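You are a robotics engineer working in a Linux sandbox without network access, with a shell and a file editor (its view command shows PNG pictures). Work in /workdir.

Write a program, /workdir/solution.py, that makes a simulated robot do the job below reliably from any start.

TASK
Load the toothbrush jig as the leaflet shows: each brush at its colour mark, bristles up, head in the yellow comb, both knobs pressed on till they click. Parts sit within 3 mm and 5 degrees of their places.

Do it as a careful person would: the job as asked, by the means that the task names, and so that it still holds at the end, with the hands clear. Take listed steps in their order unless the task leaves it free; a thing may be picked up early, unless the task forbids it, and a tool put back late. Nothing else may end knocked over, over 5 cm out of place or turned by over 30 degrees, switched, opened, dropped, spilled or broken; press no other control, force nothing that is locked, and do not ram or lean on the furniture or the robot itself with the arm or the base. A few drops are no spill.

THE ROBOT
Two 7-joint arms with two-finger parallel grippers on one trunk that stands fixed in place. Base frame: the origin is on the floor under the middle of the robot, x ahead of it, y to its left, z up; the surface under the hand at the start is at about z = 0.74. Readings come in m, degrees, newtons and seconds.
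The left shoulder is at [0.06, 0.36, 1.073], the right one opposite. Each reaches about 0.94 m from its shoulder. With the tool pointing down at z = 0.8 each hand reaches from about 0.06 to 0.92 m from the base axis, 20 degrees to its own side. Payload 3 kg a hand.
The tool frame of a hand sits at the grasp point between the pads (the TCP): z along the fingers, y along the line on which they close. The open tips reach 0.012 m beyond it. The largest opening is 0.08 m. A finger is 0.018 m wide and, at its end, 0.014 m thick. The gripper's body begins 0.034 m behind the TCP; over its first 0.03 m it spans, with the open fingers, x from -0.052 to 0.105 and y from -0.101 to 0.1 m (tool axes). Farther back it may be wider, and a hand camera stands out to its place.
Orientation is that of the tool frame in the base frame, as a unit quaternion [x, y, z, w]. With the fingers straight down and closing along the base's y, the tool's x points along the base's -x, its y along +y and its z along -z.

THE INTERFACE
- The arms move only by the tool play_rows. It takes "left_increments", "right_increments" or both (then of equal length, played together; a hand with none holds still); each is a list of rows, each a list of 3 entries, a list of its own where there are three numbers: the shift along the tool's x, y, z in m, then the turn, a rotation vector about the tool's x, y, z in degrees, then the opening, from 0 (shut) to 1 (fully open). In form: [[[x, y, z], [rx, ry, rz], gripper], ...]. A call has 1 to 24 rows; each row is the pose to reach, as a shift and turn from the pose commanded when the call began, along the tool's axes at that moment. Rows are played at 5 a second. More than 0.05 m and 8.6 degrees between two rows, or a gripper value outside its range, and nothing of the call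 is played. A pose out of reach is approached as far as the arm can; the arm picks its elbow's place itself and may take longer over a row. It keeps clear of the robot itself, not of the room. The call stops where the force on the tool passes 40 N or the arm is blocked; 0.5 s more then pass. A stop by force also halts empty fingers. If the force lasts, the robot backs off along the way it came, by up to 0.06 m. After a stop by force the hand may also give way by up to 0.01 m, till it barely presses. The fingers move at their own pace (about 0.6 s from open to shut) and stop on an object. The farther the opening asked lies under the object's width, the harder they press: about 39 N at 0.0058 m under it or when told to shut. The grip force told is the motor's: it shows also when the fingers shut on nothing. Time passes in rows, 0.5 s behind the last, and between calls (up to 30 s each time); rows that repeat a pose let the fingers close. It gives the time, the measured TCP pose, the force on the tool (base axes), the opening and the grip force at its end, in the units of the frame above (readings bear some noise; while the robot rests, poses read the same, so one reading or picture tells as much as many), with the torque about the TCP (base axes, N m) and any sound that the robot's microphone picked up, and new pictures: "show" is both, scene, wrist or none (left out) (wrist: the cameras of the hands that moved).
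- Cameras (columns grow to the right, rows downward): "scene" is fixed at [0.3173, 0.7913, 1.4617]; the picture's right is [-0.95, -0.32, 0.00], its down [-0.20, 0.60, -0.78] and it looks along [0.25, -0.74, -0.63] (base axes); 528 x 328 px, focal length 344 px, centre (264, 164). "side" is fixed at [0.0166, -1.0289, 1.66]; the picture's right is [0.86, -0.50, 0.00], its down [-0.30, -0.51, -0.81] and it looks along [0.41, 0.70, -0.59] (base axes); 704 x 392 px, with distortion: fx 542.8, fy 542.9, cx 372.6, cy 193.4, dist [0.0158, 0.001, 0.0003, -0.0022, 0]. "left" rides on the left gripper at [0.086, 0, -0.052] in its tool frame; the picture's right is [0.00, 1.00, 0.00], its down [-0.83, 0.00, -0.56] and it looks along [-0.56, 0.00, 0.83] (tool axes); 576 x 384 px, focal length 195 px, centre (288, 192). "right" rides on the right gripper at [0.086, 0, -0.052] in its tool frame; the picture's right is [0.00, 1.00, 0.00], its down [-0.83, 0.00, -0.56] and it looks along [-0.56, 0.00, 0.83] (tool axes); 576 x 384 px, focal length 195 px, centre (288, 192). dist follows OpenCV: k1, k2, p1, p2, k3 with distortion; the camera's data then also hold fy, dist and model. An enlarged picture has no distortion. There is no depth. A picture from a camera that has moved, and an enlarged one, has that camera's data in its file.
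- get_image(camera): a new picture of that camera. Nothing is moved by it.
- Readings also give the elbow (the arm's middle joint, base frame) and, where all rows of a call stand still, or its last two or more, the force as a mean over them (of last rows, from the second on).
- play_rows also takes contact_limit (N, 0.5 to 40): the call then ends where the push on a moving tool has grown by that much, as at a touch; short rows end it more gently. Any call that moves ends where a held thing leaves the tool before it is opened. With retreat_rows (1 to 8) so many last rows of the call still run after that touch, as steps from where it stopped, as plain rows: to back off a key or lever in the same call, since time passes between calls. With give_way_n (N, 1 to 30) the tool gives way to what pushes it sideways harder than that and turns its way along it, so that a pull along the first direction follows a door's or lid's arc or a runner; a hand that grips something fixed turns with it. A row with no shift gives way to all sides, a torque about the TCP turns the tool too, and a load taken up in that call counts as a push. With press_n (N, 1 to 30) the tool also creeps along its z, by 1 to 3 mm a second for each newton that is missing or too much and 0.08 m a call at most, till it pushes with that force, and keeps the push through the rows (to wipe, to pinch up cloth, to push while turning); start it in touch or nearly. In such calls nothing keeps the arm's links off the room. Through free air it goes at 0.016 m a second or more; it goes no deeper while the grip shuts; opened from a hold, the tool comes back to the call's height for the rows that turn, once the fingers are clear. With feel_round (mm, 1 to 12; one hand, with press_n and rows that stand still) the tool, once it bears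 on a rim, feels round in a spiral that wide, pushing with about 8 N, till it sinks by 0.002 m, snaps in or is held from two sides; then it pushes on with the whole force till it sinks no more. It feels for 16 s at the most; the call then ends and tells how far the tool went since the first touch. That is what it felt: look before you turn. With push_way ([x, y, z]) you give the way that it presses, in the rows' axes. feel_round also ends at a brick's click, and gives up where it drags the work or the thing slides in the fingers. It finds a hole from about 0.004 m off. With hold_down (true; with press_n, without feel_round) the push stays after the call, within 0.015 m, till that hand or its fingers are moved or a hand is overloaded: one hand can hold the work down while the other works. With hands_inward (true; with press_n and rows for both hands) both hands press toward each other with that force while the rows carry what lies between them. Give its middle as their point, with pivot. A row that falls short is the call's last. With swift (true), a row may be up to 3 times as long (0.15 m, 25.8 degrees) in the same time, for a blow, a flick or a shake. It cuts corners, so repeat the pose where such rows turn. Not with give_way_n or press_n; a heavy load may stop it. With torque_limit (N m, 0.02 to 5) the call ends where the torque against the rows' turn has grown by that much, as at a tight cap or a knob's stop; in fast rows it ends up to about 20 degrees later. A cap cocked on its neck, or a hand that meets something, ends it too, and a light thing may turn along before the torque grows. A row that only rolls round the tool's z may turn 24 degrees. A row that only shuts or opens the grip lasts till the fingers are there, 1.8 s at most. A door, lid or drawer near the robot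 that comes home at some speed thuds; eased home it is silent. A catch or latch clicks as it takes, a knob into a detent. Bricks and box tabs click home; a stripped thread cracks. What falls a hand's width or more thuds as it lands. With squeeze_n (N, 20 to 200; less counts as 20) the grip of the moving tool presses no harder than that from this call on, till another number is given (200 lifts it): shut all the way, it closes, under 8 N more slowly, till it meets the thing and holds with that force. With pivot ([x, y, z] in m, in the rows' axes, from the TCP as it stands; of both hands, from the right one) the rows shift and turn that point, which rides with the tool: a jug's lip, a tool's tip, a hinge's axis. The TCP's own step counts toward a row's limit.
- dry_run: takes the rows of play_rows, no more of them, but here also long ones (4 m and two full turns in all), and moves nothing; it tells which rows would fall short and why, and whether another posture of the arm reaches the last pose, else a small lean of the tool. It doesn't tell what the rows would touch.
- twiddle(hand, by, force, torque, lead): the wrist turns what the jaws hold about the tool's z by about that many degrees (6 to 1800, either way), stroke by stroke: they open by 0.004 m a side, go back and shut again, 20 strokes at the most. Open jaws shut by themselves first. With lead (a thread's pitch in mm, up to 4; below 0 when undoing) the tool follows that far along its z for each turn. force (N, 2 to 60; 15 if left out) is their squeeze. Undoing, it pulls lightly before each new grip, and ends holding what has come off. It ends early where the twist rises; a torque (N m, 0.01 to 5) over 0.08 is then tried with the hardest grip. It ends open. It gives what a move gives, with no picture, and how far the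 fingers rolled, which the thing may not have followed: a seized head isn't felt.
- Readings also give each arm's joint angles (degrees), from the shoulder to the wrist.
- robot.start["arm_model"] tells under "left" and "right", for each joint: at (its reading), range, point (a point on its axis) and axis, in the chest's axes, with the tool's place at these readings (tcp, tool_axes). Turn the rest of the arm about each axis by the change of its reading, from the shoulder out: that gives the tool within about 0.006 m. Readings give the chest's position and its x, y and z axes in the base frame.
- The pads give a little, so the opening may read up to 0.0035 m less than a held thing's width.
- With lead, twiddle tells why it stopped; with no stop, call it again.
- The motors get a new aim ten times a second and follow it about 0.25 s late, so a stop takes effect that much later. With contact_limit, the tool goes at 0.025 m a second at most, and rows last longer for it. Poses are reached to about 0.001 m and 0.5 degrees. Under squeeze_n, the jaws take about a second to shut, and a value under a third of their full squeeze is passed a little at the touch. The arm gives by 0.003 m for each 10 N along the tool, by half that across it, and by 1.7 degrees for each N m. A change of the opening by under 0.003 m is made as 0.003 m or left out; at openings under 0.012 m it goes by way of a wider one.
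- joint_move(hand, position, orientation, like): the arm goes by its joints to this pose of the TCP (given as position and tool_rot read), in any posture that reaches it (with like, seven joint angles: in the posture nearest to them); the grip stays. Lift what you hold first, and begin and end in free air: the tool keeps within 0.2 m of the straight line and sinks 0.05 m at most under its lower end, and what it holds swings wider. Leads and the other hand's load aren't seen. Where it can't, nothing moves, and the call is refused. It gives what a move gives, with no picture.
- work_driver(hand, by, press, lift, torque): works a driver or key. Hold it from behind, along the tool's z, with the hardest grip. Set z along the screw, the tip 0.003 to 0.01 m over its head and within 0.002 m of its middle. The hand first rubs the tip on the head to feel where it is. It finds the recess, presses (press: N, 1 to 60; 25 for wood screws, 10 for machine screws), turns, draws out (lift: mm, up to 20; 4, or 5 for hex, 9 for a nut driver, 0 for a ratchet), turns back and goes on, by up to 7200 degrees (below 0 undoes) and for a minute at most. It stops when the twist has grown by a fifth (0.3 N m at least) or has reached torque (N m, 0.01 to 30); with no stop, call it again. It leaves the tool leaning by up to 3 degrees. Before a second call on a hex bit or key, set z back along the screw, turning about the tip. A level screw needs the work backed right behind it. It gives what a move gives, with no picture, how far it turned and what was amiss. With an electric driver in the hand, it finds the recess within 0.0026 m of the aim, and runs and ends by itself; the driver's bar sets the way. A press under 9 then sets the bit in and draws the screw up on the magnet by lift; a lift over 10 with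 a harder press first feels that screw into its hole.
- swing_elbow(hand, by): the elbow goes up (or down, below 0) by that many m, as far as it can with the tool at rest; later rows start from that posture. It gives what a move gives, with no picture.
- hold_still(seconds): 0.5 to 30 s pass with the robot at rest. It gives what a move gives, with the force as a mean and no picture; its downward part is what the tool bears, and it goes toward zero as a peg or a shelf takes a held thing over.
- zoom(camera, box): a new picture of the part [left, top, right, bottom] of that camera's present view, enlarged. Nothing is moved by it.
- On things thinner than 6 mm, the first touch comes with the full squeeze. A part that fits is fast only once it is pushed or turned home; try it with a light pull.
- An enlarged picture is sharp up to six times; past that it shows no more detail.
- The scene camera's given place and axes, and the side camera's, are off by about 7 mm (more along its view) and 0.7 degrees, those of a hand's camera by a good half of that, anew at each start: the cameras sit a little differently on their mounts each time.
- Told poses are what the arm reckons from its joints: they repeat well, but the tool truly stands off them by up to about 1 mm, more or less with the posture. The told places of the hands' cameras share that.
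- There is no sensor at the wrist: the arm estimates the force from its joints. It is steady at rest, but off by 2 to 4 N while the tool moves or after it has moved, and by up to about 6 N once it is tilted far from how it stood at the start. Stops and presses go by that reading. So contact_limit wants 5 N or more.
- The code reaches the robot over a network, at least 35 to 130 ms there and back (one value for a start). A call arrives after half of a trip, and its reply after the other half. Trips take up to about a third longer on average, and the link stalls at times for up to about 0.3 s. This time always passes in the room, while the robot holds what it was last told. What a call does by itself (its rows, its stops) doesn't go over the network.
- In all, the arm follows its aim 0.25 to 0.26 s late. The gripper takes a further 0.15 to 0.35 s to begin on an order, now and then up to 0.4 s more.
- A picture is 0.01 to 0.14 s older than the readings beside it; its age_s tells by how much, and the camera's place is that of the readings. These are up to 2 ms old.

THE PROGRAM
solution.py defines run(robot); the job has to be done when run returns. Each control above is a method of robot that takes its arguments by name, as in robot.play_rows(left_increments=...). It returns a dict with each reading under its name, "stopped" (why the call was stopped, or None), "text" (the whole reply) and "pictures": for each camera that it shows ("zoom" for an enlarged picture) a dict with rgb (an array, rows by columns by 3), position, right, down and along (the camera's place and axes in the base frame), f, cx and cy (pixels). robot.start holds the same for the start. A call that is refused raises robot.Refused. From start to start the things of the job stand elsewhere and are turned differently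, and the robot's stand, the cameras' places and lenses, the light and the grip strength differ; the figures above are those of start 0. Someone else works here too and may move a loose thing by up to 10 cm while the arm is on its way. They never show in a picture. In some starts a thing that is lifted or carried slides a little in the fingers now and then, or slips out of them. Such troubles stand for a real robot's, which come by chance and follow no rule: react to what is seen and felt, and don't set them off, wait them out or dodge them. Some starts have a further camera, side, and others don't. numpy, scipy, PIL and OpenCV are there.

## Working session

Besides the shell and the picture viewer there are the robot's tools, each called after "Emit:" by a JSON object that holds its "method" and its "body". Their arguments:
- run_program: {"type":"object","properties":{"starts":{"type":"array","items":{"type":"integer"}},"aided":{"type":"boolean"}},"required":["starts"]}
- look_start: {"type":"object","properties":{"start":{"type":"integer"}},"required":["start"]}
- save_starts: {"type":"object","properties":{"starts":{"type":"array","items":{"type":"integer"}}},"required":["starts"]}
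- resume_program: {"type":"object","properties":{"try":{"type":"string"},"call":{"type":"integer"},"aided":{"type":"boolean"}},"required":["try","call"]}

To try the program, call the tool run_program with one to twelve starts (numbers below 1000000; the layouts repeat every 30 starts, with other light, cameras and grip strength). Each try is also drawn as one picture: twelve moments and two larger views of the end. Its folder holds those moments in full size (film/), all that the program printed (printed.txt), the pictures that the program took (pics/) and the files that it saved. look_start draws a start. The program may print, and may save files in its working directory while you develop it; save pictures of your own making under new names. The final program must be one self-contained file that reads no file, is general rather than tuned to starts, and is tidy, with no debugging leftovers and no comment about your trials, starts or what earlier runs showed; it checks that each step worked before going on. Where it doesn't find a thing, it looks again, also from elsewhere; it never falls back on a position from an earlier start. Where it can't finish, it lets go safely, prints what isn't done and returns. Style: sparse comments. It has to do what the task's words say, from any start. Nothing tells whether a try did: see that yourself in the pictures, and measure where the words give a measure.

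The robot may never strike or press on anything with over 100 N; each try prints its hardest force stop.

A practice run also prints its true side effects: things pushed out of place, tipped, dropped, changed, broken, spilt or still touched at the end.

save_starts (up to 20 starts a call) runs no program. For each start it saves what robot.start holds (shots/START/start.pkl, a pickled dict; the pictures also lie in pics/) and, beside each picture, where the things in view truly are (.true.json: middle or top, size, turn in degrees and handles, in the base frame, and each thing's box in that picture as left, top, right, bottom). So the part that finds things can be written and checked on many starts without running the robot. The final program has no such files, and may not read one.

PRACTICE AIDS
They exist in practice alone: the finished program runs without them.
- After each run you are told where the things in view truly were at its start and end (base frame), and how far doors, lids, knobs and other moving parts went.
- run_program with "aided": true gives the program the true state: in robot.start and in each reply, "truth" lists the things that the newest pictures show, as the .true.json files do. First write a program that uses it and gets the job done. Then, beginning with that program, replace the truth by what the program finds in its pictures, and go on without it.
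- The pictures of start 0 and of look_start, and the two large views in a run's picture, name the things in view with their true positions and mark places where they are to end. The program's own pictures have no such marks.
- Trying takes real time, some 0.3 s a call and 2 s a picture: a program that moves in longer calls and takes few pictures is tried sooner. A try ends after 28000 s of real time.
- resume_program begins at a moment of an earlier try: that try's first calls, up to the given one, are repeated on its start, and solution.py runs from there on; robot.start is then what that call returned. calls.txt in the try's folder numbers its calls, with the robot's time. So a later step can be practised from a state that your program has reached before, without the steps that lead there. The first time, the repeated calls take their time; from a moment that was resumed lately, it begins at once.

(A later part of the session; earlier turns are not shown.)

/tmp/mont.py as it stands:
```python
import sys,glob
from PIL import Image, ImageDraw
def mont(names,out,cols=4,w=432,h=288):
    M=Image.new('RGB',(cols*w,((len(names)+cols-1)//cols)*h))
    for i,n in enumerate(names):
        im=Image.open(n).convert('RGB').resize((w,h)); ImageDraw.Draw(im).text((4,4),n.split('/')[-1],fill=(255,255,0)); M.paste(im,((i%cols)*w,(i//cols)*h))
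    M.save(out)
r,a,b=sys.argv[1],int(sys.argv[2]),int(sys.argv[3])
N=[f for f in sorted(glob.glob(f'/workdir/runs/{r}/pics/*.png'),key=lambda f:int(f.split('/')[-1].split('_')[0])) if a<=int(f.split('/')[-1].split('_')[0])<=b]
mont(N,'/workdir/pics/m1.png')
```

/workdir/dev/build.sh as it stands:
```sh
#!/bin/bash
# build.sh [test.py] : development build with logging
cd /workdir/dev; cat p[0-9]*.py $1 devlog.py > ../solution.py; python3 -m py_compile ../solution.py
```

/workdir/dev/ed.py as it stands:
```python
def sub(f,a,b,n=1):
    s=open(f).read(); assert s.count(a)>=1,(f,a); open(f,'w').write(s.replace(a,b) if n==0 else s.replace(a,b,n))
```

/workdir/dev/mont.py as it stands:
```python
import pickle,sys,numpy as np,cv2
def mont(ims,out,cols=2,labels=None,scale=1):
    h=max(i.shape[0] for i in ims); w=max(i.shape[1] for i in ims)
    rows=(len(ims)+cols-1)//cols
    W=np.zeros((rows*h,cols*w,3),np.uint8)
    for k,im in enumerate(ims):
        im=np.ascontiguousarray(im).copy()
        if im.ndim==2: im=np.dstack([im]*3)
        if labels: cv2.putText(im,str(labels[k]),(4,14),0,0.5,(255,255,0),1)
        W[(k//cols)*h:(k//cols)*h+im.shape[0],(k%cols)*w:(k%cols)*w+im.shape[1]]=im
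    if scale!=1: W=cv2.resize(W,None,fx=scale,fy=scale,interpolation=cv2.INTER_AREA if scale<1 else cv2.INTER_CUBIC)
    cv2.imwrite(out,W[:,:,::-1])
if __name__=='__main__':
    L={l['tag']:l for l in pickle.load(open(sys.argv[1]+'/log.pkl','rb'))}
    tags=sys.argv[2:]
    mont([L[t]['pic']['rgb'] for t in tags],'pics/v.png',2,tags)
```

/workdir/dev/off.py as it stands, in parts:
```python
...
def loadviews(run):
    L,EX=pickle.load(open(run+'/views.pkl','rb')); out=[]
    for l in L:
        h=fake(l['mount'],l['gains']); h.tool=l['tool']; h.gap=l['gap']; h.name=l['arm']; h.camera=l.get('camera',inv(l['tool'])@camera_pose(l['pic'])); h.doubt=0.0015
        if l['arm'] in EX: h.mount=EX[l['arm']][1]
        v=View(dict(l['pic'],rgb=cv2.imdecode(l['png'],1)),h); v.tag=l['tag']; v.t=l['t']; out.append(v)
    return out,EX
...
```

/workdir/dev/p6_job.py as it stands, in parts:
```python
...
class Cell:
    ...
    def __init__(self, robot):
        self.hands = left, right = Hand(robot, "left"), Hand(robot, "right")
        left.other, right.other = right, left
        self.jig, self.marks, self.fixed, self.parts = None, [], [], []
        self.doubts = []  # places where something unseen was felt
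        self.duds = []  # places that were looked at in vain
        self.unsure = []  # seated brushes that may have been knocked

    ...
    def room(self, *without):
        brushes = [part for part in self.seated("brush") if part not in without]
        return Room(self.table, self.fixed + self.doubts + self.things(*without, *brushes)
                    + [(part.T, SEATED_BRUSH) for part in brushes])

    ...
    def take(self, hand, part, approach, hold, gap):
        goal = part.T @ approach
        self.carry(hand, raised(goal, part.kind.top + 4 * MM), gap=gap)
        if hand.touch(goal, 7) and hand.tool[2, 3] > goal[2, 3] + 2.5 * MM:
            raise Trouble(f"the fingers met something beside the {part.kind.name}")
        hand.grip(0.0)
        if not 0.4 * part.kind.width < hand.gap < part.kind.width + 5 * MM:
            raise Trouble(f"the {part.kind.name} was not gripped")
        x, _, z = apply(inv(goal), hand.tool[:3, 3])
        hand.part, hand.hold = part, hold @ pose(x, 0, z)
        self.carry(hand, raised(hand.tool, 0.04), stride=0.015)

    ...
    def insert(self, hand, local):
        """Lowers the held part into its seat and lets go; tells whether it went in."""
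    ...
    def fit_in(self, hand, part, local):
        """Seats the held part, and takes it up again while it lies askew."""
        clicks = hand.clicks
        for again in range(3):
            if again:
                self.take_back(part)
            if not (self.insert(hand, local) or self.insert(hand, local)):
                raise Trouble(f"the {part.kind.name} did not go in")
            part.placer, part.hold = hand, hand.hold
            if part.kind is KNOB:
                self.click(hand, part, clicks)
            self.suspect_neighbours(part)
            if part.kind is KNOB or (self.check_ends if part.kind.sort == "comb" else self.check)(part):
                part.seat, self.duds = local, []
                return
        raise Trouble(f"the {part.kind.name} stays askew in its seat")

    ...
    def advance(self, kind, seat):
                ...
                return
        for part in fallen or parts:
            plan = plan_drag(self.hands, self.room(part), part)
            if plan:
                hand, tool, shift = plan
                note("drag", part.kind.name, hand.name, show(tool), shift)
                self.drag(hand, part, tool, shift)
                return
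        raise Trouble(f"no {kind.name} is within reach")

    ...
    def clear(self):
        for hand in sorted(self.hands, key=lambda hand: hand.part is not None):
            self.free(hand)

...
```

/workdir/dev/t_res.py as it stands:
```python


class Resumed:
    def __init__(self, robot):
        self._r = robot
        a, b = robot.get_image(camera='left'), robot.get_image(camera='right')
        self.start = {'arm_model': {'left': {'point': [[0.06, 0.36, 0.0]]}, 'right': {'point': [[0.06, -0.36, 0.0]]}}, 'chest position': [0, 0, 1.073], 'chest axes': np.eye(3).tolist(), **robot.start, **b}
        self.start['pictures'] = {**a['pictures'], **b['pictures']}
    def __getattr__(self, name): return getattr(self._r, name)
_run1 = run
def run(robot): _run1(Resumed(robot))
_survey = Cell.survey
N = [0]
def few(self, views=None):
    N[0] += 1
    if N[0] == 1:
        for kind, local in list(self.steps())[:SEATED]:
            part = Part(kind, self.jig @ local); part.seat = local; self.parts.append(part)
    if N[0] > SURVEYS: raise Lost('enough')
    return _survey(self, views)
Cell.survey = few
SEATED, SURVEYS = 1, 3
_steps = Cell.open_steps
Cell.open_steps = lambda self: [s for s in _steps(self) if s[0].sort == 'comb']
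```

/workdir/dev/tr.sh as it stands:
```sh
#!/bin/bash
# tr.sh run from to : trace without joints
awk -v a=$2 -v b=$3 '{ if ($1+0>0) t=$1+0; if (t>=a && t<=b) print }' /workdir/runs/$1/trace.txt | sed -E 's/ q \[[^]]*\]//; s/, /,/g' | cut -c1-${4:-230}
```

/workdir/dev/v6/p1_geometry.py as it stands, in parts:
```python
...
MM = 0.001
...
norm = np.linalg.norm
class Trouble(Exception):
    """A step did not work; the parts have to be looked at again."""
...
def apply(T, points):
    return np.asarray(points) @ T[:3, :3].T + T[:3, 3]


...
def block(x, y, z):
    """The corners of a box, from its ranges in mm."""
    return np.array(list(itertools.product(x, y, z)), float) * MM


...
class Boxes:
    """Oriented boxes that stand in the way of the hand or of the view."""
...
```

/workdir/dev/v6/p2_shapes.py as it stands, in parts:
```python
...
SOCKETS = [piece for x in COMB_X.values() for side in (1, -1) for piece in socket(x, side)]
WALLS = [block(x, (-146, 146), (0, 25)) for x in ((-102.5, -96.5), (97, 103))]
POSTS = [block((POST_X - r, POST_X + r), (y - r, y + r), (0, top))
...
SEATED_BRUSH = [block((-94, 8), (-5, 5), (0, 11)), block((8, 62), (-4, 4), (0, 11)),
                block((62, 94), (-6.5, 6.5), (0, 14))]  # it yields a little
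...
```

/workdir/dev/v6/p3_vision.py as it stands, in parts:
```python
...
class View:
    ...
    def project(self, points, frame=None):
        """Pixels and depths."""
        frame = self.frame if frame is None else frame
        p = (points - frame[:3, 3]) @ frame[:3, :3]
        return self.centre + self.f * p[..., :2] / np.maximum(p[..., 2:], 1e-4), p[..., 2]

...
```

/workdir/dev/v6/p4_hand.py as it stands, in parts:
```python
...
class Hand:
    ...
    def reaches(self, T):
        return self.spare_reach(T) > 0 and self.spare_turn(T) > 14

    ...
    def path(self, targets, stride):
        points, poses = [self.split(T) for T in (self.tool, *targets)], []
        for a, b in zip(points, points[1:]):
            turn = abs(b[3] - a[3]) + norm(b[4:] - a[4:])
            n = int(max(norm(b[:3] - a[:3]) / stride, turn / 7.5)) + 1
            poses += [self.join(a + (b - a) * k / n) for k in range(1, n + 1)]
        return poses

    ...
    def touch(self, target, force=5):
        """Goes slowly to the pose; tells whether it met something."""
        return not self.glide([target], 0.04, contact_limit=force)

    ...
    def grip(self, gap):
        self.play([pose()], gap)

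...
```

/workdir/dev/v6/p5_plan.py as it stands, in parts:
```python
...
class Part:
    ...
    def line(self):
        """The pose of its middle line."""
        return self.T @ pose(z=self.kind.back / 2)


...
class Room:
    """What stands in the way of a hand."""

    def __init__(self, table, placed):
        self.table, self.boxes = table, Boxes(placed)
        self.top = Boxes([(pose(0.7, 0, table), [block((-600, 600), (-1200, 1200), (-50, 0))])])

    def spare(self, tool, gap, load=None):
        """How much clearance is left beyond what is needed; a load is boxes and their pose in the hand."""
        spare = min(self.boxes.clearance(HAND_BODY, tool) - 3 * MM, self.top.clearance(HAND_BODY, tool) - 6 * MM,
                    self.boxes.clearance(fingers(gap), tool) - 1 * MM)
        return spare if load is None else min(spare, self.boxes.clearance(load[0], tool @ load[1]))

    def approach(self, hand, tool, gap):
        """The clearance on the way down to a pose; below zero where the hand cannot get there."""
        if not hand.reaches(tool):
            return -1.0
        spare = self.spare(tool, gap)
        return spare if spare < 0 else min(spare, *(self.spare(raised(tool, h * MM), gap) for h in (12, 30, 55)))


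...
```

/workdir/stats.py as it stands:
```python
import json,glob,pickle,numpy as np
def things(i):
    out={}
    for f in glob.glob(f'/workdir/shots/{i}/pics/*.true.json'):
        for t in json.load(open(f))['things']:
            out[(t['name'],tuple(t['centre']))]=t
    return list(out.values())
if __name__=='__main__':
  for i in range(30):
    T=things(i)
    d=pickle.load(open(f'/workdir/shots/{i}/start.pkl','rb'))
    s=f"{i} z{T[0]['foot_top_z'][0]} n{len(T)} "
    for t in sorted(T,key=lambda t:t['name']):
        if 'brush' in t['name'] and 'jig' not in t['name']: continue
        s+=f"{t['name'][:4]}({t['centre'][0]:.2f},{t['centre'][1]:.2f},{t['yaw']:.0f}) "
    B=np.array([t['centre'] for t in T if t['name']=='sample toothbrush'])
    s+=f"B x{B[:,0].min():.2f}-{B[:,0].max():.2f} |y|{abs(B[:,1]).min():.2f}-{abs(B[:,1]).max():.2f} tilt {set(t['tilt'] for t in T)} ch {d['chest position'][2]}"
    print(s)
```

Emit:
{"method": "resume_program", "body": {"try": "052_start124", "call": 89, "aided": true}}

```text
start 124: the program ran to its end; ended at 745 s after 268 calls; force stops 0; side effects: none; picture: runs/054_start124/film.png
truly, at the start (base frame, m): handle comb middle [0.447, 0.136, 0.753], turned -48.0 degrees; neck comb middle [0.836, 0.13, 0.753], turned -89.0 degrees; sample toothbrush middle [0.549, 0.368, 0.749], turned 81.0 degrees; sample toothbrush middle [0.338, -0.142, 0.749], turned 16.0 degrees; sample toothbrush middle [0.693, 0.517, 0.749], turned 88.0 degrees; sample toothbrush middle [0.517, -0.18, 0.749], turned 96.0 degrees; sample toothbrush middle [0.822, 0.446, 0.749], turned -82.0 degrees; sample toothbrush middle [0.743, -0.169, 0.749], turned 90.0 degrees; sample toothbrush middle [0.618, 0.446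, 0.749], turned 97.0 degrees; sample toothbrush middle [0.842, -0.172, 0.749], turned -84.0 degrees; sample toothbrush middle [0.597, -0.183, 0.749], turned -71.0 degrees; sample toothbrush middle [0.752, 0.512, 0.749], turned -87.0 degrees; keeper bar middle [0.885, 0.148, 0.745], turned -86.0 degrees; push knob middle [0.494, 0.335, 0.749], turned 47.0 degrees; push knob middle [0.413, -0.079, 0.749], turned 117.0 degrees
truly, at the end (base frame, m): handle comb middle [0.635, 0.15, 0.763], turned -90.0 degrees; neck comb middle [0.762, 0.191, 0.763], turned -88.0 degrees; sample toothbrush middle [0.549, 0.368, 0.749], turned 81.0 degrees; sample toothbrush middle [0.338, -0.142, 0.749], turned 16.0 degrees; sample toothbrush middle [0.693, 0.517, 0.749], turned 88.0 degrees; sample toothbrush middle [0.517, -0.18, 0.749], turned 96.0 degrees; sample toothbrush middle [0.822, 0.446, 0.749], turned -82.0 degrees; sample toothbrush middle [0.743, -0.169, 0.749], turned 90.0 degrees; sample toothbrush middle [0.618, 0.446, 0.749], turned 97.0 degrees; sample toothbrush middle [0.842, -0.172, 0.749], turned -84.0 degrees; sample toothbrush middle [0.597, -0.183, 0.749], turned -71.0 degrees; sample toothbrush middle [0.752, 0.512, 0.749], turned -87.0 degrees; keeper bar middle [0.885, 0.148, 0.745], turned -86.0 degrees; push knob middle [0.494, 0.335, 0.749], turned 47.0 degrees; push knob middle [0.413, -0.079, 0.749], turned 117.0 degrees
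Looking again: the fingers met something beside the yellow comb.
Looking again: the fingers met something beside the yellow comb.
Looking again: the fingers met something beside the yellow comb.
Giving up: enough. Not loaded: yellow comb.
real 413 cpu 105
```

```bash
cd /workdir/dev && ./tr.sh 054_start124 0 2000 220 | grep -n -v "brush\|knob" | grep -B0 -A9 "yellow comb" | grep -v "gap 80" | head -60
```

```text
195:#  examine yellow comb [0.0,-0.0,0.0] 0.8164 [762.79,190.5,749.69,91.9,-0.22,0.0]
196:#  relay yellow comb left 116 0 0 0 0.026 [420.0,150.13,740.62,90.0,-0.0,0.0]
197:568.5 l [760.0,306.7,828.2] [91.7,0.1,-0.1] gap 46.1 grip 0.1 F [-0.5,-1.0,0.2] M [-0.04,-0.03,0.18] v74 
198:#  sight yellow comb 0.95 [761.48,190.67,749.69,91.78,-0.22,0.0] [0.21,1.31,0.0,-0.12,0.0,-0.0]
199:570.1 l [757.5,306.9,804.1] [91.6,0.5,0.2] gap 26.1 grip 0.1 F [-0.3,0.1,-0.7] M [-0.06,0.01,0.25] v75 
200:571.6 l [757.8,306.1,789.6] [91.6,0.5,0.2] gap 26.1 grip 0.0 F [0.6,-0.5,0.5] M [-0.18,0.09,0.07] v75 stopped in row 1 (left hand): the force on the tool changed by as much as was asked; the commanded pose now lies on th
201:## Looking again: the fingers met something beside the yellow comb.
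202:572.6 l [757.8,306.4,789.6] [92.3,0.5,0.2] gap 29.9 grip 0.1 F [0.3,-0.4,-0.6] M [-0.16,0.08,0.13] v75 
203:574.1 l [757.2,306.3,844.8] [92.1,0.5,0.2] gap 29.9 grip 0.1 F [0.3,-1.0,-1.2] M [0.06,0.05,0.07] v75 
--
236:#  examine yellow comb [0.0,-0.0,0.0] 0.8331 [762.84,190.58,749.5,91.89,-0.34,-0.0]
237:#  relay yellow comb left 116 0 0 0 0.026 [420.0,150.13,740.62,90.0,-0.0,0.0]
238:649.9 l [759.2,306.6,828.8] [91.8,0.7,-0.2] gap 46.1 grip 0.1 F [-0.9,-0.5,-1.2] M [-0.06,-0.09,0.17] v86 
239:#  unwind left [30.1,49.6,-31.5,88.6,30.3,50.3,79.7]
240:651.5 l [759.2,307.1,829.1] [91.6,0.7,-0.1] gap 46.1 grip 0.0 F [-0.5,0.0,-0.6] M [-0.11,0.07,0.27] v86 
241:#  sight yellow comb 0.95 [761.63,191.44,749.5,91.89,-0.34,-0.0] [0.9,1.18,0.0,0.0,-0.0,-0.0]
242:653.1 l [757.7,307.1,803.1] [91.9,0.2,-0.1] gap 26.1 grip 0.1 F [1.3,0.1,-1.0] M [-0.01,0.2,0.1] v87 
243:654.6 l [758.7,306.9,789.6] [91.9,0.2,-0.1] gap 26.1 grip 0.2 F [-0.2,0.4,0.0] M [-0.06,0.07,0.17] v87 stopped in row 1 (left hand): the force on the tool changed by as much as was asked; the commanded pose now lies on t
244:## Looking again: the fingers met something beside the yellow comb.
245:655.5 l [758.2,306.9,789.6] [91.9,0.2,-0.1] gap 29.9 grip 0.0 F [-0.1,0.2,-0.6] M [-0.04,0.16,0.15] v87 
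246:657.1 l [757.8,306.9,844.4] [91.9,0.2,-0.1] gap 29.9 grip 0.0 F [-0.7,-0.3,-0.5] M [-0.17,-0.07,0.09] v87 
247:660.5 l [745.1,292.7,886.1] [-2.7,0.3,-0.4] gap 79.5 grip 0.1 F [0.2,0.7,-2.6] M [-0.16,0.0,0.19] v87 
248:663.6 l [733.7,280.1,890.8] [-89.8,-0.2,0.3] gap 79.5 grip 0.1 F [0.5,0.7,-0.7] M [-0.15,0.07,0.21] v87 
249:667.2 l [744.2,430.2,1000.2] [-0.2,0.0,0.0] gap 79.5 grip 0.1 F [0.0,-1.7,-1.2] M [-0.01,0.09,0.03] v88 
250:669.3 l [572.5,470.0,1000.8] [-0.2,0.1,-0.1] gap 79.5 grip 0.1 F [1.7,-1.2,0.4] M [-0.1,0.26,0.23] v89 
251:671.3 l [444.1,350.2,1000.7] [0.5,-0.2,13.8] gap 79.5 grip 0.0 F [0.5,1.0,0.5] M [-0.21,0.03,0.11] v90 
252:674.1 l [621.0,609.2,952.4] [-0.2,-0.1,0.2] gap 79.5 grip 0.1 F [-0.2,0.6,0.3] M [-0.36,0.05,0.03] v91 
--
281:#  examine yellow comb [0.0,-0.0,0.0] 0.846 [762.88,190.59,749.86,91.94,-0.21,0.0]
282:#  relay yellow comb left 116 0 0 0 0.026 [420.0,150.13,740.62,90.0,-0.0,0.0]
283:733.5 l [759.3,306.2,829.3] [91.9,0.1,-0.2] gap 45.5 grip 0.0 F [-0.1,-1.3,-0.3] M [-0.06,0.03,0.2] v98 
284:#  unwind left [36.7,53.7,-40.9,87.7,40.5,54.0,75.0]
285:735.5 l [758.9,306.5,829.3] [92.1,0.2,-0.2] gap 45.5 grip 0.0 F [0.6,0.6,-1.0] M [-0.35,0.14,0.12] v98 
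286:#  sight yellow comb 0.94 [761.26,191.12,749.87,91.81,-0.21,0.0] [0.58,1.6,0.0,-0.12,0.0,0.0]
287:736.6 l [757.9,306.9,803.6] [91.6,0.2,0.0] gap 25.5 grip 0.0 F [-0.2,-0.6,0.0] M [-0.01,-0.04,0.25] v99 
288:738.1 l [758.5,307.1,789.5] [91.6,0.1,-0.1] gap 25.5 grip 0.1 F [-0.3,0.1,1.6] M [-0.03,0.07,0.16] v99 stopped in row 1 (left hand): the force on the tool changed by as much as was asked; the commanded pose now lies on t
289:## Looking again: the fingers met something beside the yellow comb.
290:739.4 l [757.4,307.0,789.6] [91.6,0.2,0.0] gap 29.6 grip 0.2 F [0.1,0.1,0.7] M [-0.05,0.08,0.11] v99 
291:740.9 l [757.5,306.4,844.9] [91.6,0.2,0.0] gap 29.6 grip 0.0 F [0.4,0.4,-2.6] M [-0.11,-0.03,0.09] v99 
292:## Giving up: enough. Not loaded: yellow comb.
293:744.7 l [619.4,609.9,952.3] [0.2,-0.1,-0.2] gap 29.6 grip 0.1 F [0.4,-0.5,-1.1] M [-0.06,0.06,0.14] v99 
```

```bash
cd /workdir/dev && cat > /tmp/w.py <<'E'
import sys; sys.path.insert(0,'/workdir/dev')
from off import *
V,EX=loadviews('/workdir/runs/054_start124')
ims=[]
for i in (70,71,72,73,74,5):
    v=V[i]; jig=EX[v.hand.name][0]
    im=cv2.resize(v.rgb,None,fx=1,fy=1); im=np.clip(im*1.5,0,255).astype(np.uint8)
    for w in WALLS:
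        P=v.project(apply(jig,w))[0]
        for a in range(8):
            for b in range(a):
                if bin(a^b).count('1')==1: cv2.line(im,tuple(np.round(P[a]*8).astype(int)),tuple(np.round(P[b]*8).astype(int)),(255,0,255),1,shift=3)
    ims.append(im)
im=np.vstack([np.hstack(ims[k:k+2]) for k in (0,2,4)])
cv2.imwrite('/tmp/wall.png',im[...,::-1])
E
python3 /tmp/w.py
```

```text
(no output)
```

View /tmp/wall.png

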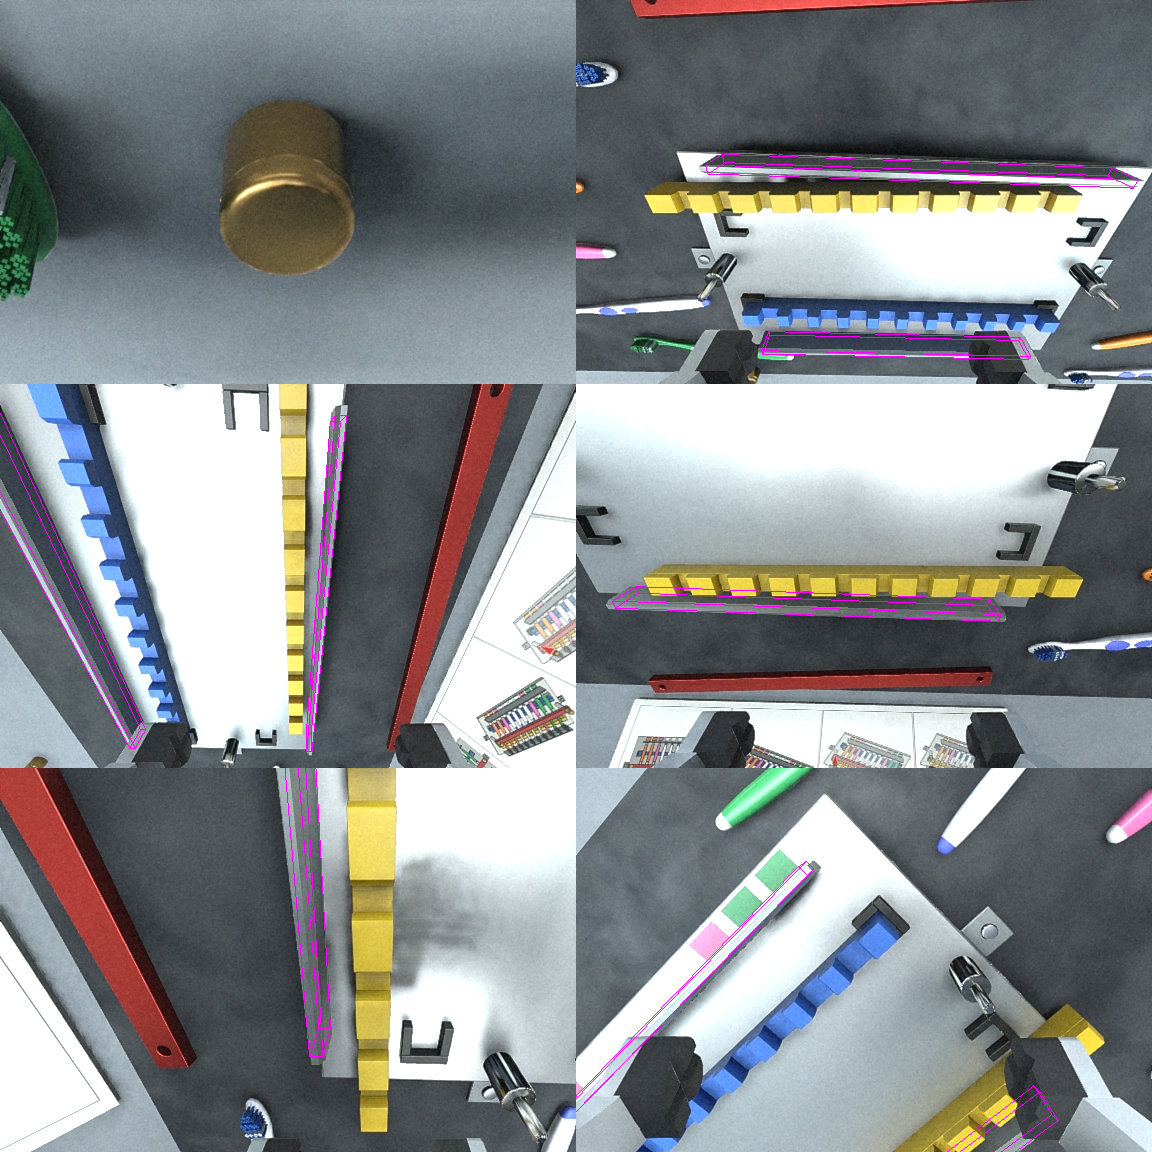

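```bash
cd /workdir/dev && cat > /tmp/w.py <<'E'
import sys; sys.path.insert(0,'/workdir/dev')
from off import *
V,EX=loadviews('/workdir/runs/054_start124')
W=[block(x, (-148, 148), (0, 28)) for x in ((-102.5, -96.5), (97, 103))]
ims=[]
for i,w,e in ((71,1,1),(71,1,-1),(72,1,1),(73,1,1),(73,1,-1),(74,1,-1),(5,0,1),(4,0,1),(3,0,1),(1,0,1),(6,1,1),(6,0,1)):
    v=V[i]; jig=EX[v.hand.name][0]; k=4
    im=cv2.resize(v.rgb,None,fx=k,fy=k,interpolation=cv2.INTER_CUBIC); im=np.clip(im*1.4,0,255).astype(np.uint8)
    P=(v.project(apply(jig,W[w]))[0]+0.5)*k-0.5
    for a in range(8):
        for b in range(a):
            if bin(a^b).count('1')==1: cv2.line(im,tuple(np.round(P[a]*8).astype(int)),tuple(np.round(P[b]*8).astype(int)),(255,0,255),1,shift=3)
    c=P[W[w][:,1]*e>0].mean(0); c=np.clip(c,150,np.array(im.shape[1::-1])-150).astype(int)
    ims.append(im[c[1]-150:c[1]+150,c[0]-150:c[0]+150])
im=np.vstack([np.hstack(ims[k:k+4]) for k in (0,4,8)])
cv2.imwrite('/tmp/wall.png',im[...,::-1])
E
python3 /tmp/w.py
```

```text
(no output)
```

View /tmp/wall.png

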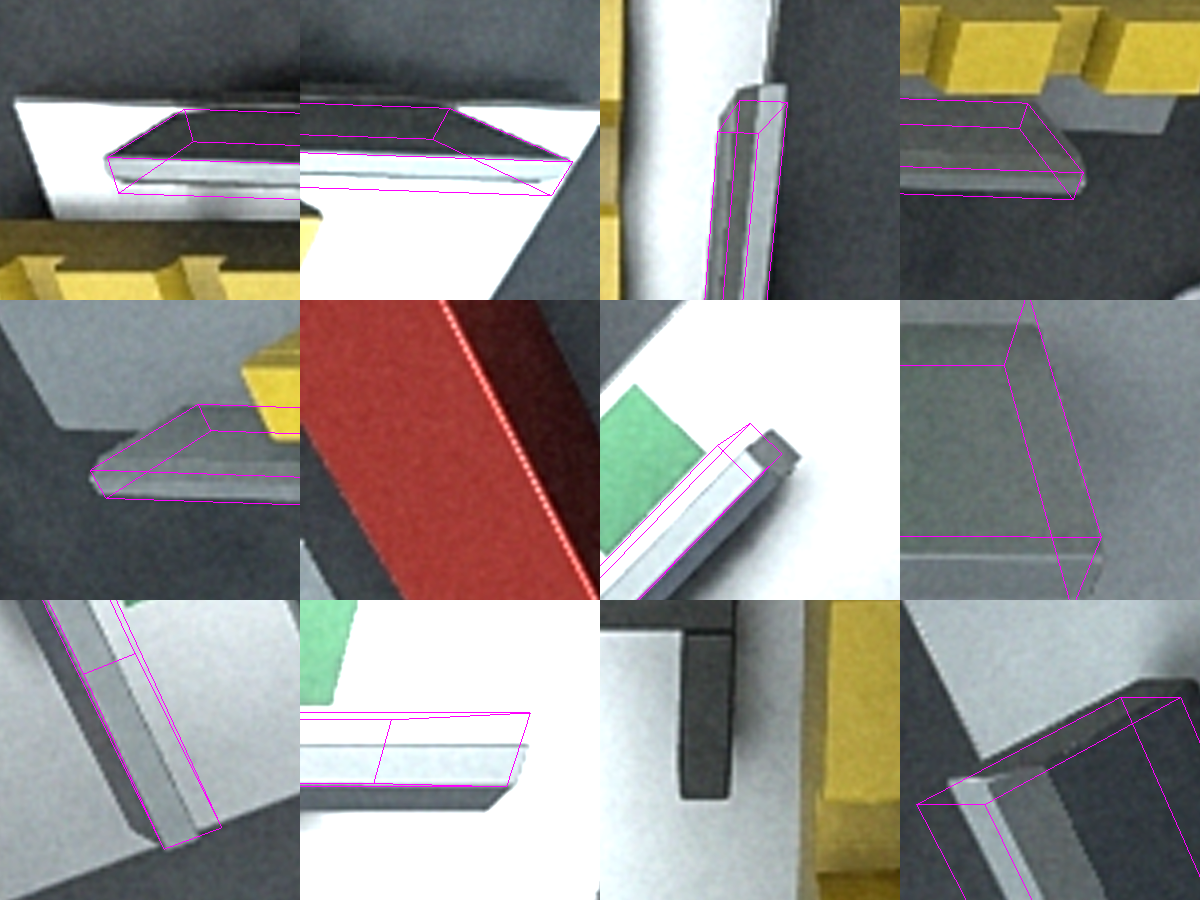

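```bash
cd /workdir/dev && python3 - <<'E'
from ed import sub
sub('p2_shapes.py','WALLS = [block(x, (-146, 146), (0, 25)) for x in ((-102.5, -96.5), (97, 103))]','WALLS = [block(x, (-150, 150), (0, 28)) for x in ((-102.5, -95.5), (96, 103))]')
sub('p5_plan.py','''    """What stands in the way of a hand."""

    def __init__(self, table, placed):
        self.table, self.boxes = table, Boxes(placed)
''','''    """What stands in the way of a hand. Snags are tool poses at which a grasp has failed."""

    def __init__(self, table, placed, snags):
        self.table, self.boxes, self.snags = table, Boxes(placed), snags
''')
sub('p5_plan.py','''        if not hand.reaches(tool):
            return -1.0
''','''        snagged = any(norm((tool - T)[:2, 3]) < 12 * MM and abs(tool[:3, 1] @ T[:3, 1]) > 0.9
                      and tool[2, 3] < T[2, 3] + 5 * MM for T in self.snags)
        if snagged or not hand.reaches(tool):
            return -1.0
''')
sub('p6_job.py','''        self.unsure = []  #''','''        self.snags = collections.deque(maxlen=3)  # tool poses at which a grasp has failed
        self.unsure = []  #''')
sub('p6_job.py','''                    + [(part.T, SEATED_BRUSH) for part in brushes])''','''                    + [(part.T, SEATED_BRUSH) for part in brushes], self.snags)''')
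sub('p6_job.py','''        if hand.touch(goal, 7) and hand.tool[2, 3] > goal[2, 3] + 2.5 * MM:
            raise Trouble(f"the fingers met something beside the {part.kind.name}")
        hand.grip(0.0)
        if not 0.4 * part.kind.width < hand.gap < part.kind.width + 5 * MM:
            raise Trouble(f"the {part.kind.name} was not gripped")
''','''        blocked = hand.touch(goal, 7) and hand.tool[2, 3] > goal[2, 3] + 2.5 * MM
        if not blocked:
            hand.grip(0.0)
        if blocked or not 0.4 * part.kind.width < hand.gap < part.kind.width + 5 * MM:
            self.snags.append(goal)
            raise Trouble(f"the fingers {'met something beside' if blocked else 'missed'} the {part.kind.name}")
''')
sub('p6_job.py','''                part.seat, self.duds = local, []
''','''                part.seat, self.duds = local, []
                self.snags.clear()
''')
sub('p6_job.py','''        raise Trouble(f"no {kind.name} is within reach")''','''        self.snags.clear()
        raise Trouble(f"no {kind.name} is within reach")''')
sub('p5_plan.py','''    """What stands in the way of a hand. Snags are tool poses at which a grasp has failed."""''','''    """What stands in the way of a hand."""''')
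E
grep -n "Room(" *.py; ./build.sh t_res.py
```

```text
clean_v5.py:1176:        return Room(self.table, self.fixed + self.doubts + self.things(*without, *brushes)
clean_v6.py:1220:        return Room(self.table, self.fixed + self.doubts + self.things(*without, *brushes)
p6_job.py:47:        return Room(self.table, self.fixed + self.doubts + self.things(*without, *brushes)
tq.py:7:    room=Room(0.74,[(J,JIG_SOLID),(Lf@LEAFLET_LEAN,LEAFLET)]+[(q.T,q.kind.solid) for q in parts if q is not p])
```

Emit:
{"method": "resume_program", "body": {"try": "052_start124", "call": 89}}

```text
start 124: the program ran to its end; ended at 635 s after 237 calls; force stops 0; side effects: none; picture: runs/055_start124/film.png
truly, at the start (base frame, m): handle comb middle [0.447, 0.136, 0.753], turned -48.0 degrees; neck comb middle [0.836, 0.13, 0.753], turned -89.0 degrees; sample toothbrush middle [0.549, 0.368, 0.749], turned 81.0 degrees; sample toothbrush middle [0.338, -0.142, 0.749], turned 16.0 degrees; sample toothbrush middle [0.693, 0.517, 0.749], turned 88.0 degrees; sample toothbrush middle [0.517, -0.18, 0.749], turned 96.0 degrees; sample toothbrush middle [0.822, 0.446, 0.749], turned -82.0 degrees; sample toothbrush middle [0.743, -0.169, 0.749], turned 90.0 degrees; sample toothbrush middle [0.618, 0.446, 0.749], turned 97.0 degrees; sample toothbrush middle [0.842, -0.172, 0.749], turned -84.0 degrees; sample toothbrush middle [0.597, -0.183, 0.749], turned -71.0 degrees; sample toothbrush middle [0.752, 0.512, 0.749], turned -87.0 degrees; keeper bar middle [0.885, 0.148, 0.745], turned -86.0 degrees; push knob middle [0.494, 0.335, 0.749], turned 47.0 degrees; push knob middle [0.413, -0.079, 0.749], turned 117.0 degrees
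truly, at the end (base frame, m): handle comb middle [0.635, 0.15, 0.763], turned -90.0 degrees; neck comb middle [0.732, 0.151, 0.763], turned -90.0 degrees; sample toothbrush middle [0.549, 0.368, 0.749], turned 81.0 degrees; sample toothbrush middle [0.338, -0.142, 0.749], turned 16.0 degrees; sample toothbrush middle [0.693, 0.517, 0.749], turned 88.0 degrees; sample toothbrush middle [0.517, -0.18, 0.749], turned 96.0 degrees; sample toothbrush middle [0.822, 0.446, 0.749], turned -82.0 degrees; sample toothbrush middle [0.743, -0.169, 0.749], turned 90.0 degrees; sample toothbrush middle [0.618, 0.446, 0.749], turned 97.0 degrees; sample toothbrush middle [0.842, -0.172, 0.749], turned -84.0 degrees; sample toothbrush middle [0.597, -0.183, 0.749], turned -71.0 degrees; sample toothbrush middle [0.752, 0.512, 0.749], turned -87.0 degrees; keeper bar middle [0.885, 0.148, 0.745], turned -86.0 degrees; push knob middle [0.494, 0.335, 0.749], turned 47.0 degrees; push knob middle [0.413, -0.079, 0.749], turned 117.0 degrees
The jig is loaded.
real 358 cpu 57
```

```bash
cd /workdir/dev && python3 final.py && cp ../solution.py clean_v7.py && ./build.sh
```

```text
never read: ['_', '__init__', 'run']
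1817 lines; long: []
['open']
```

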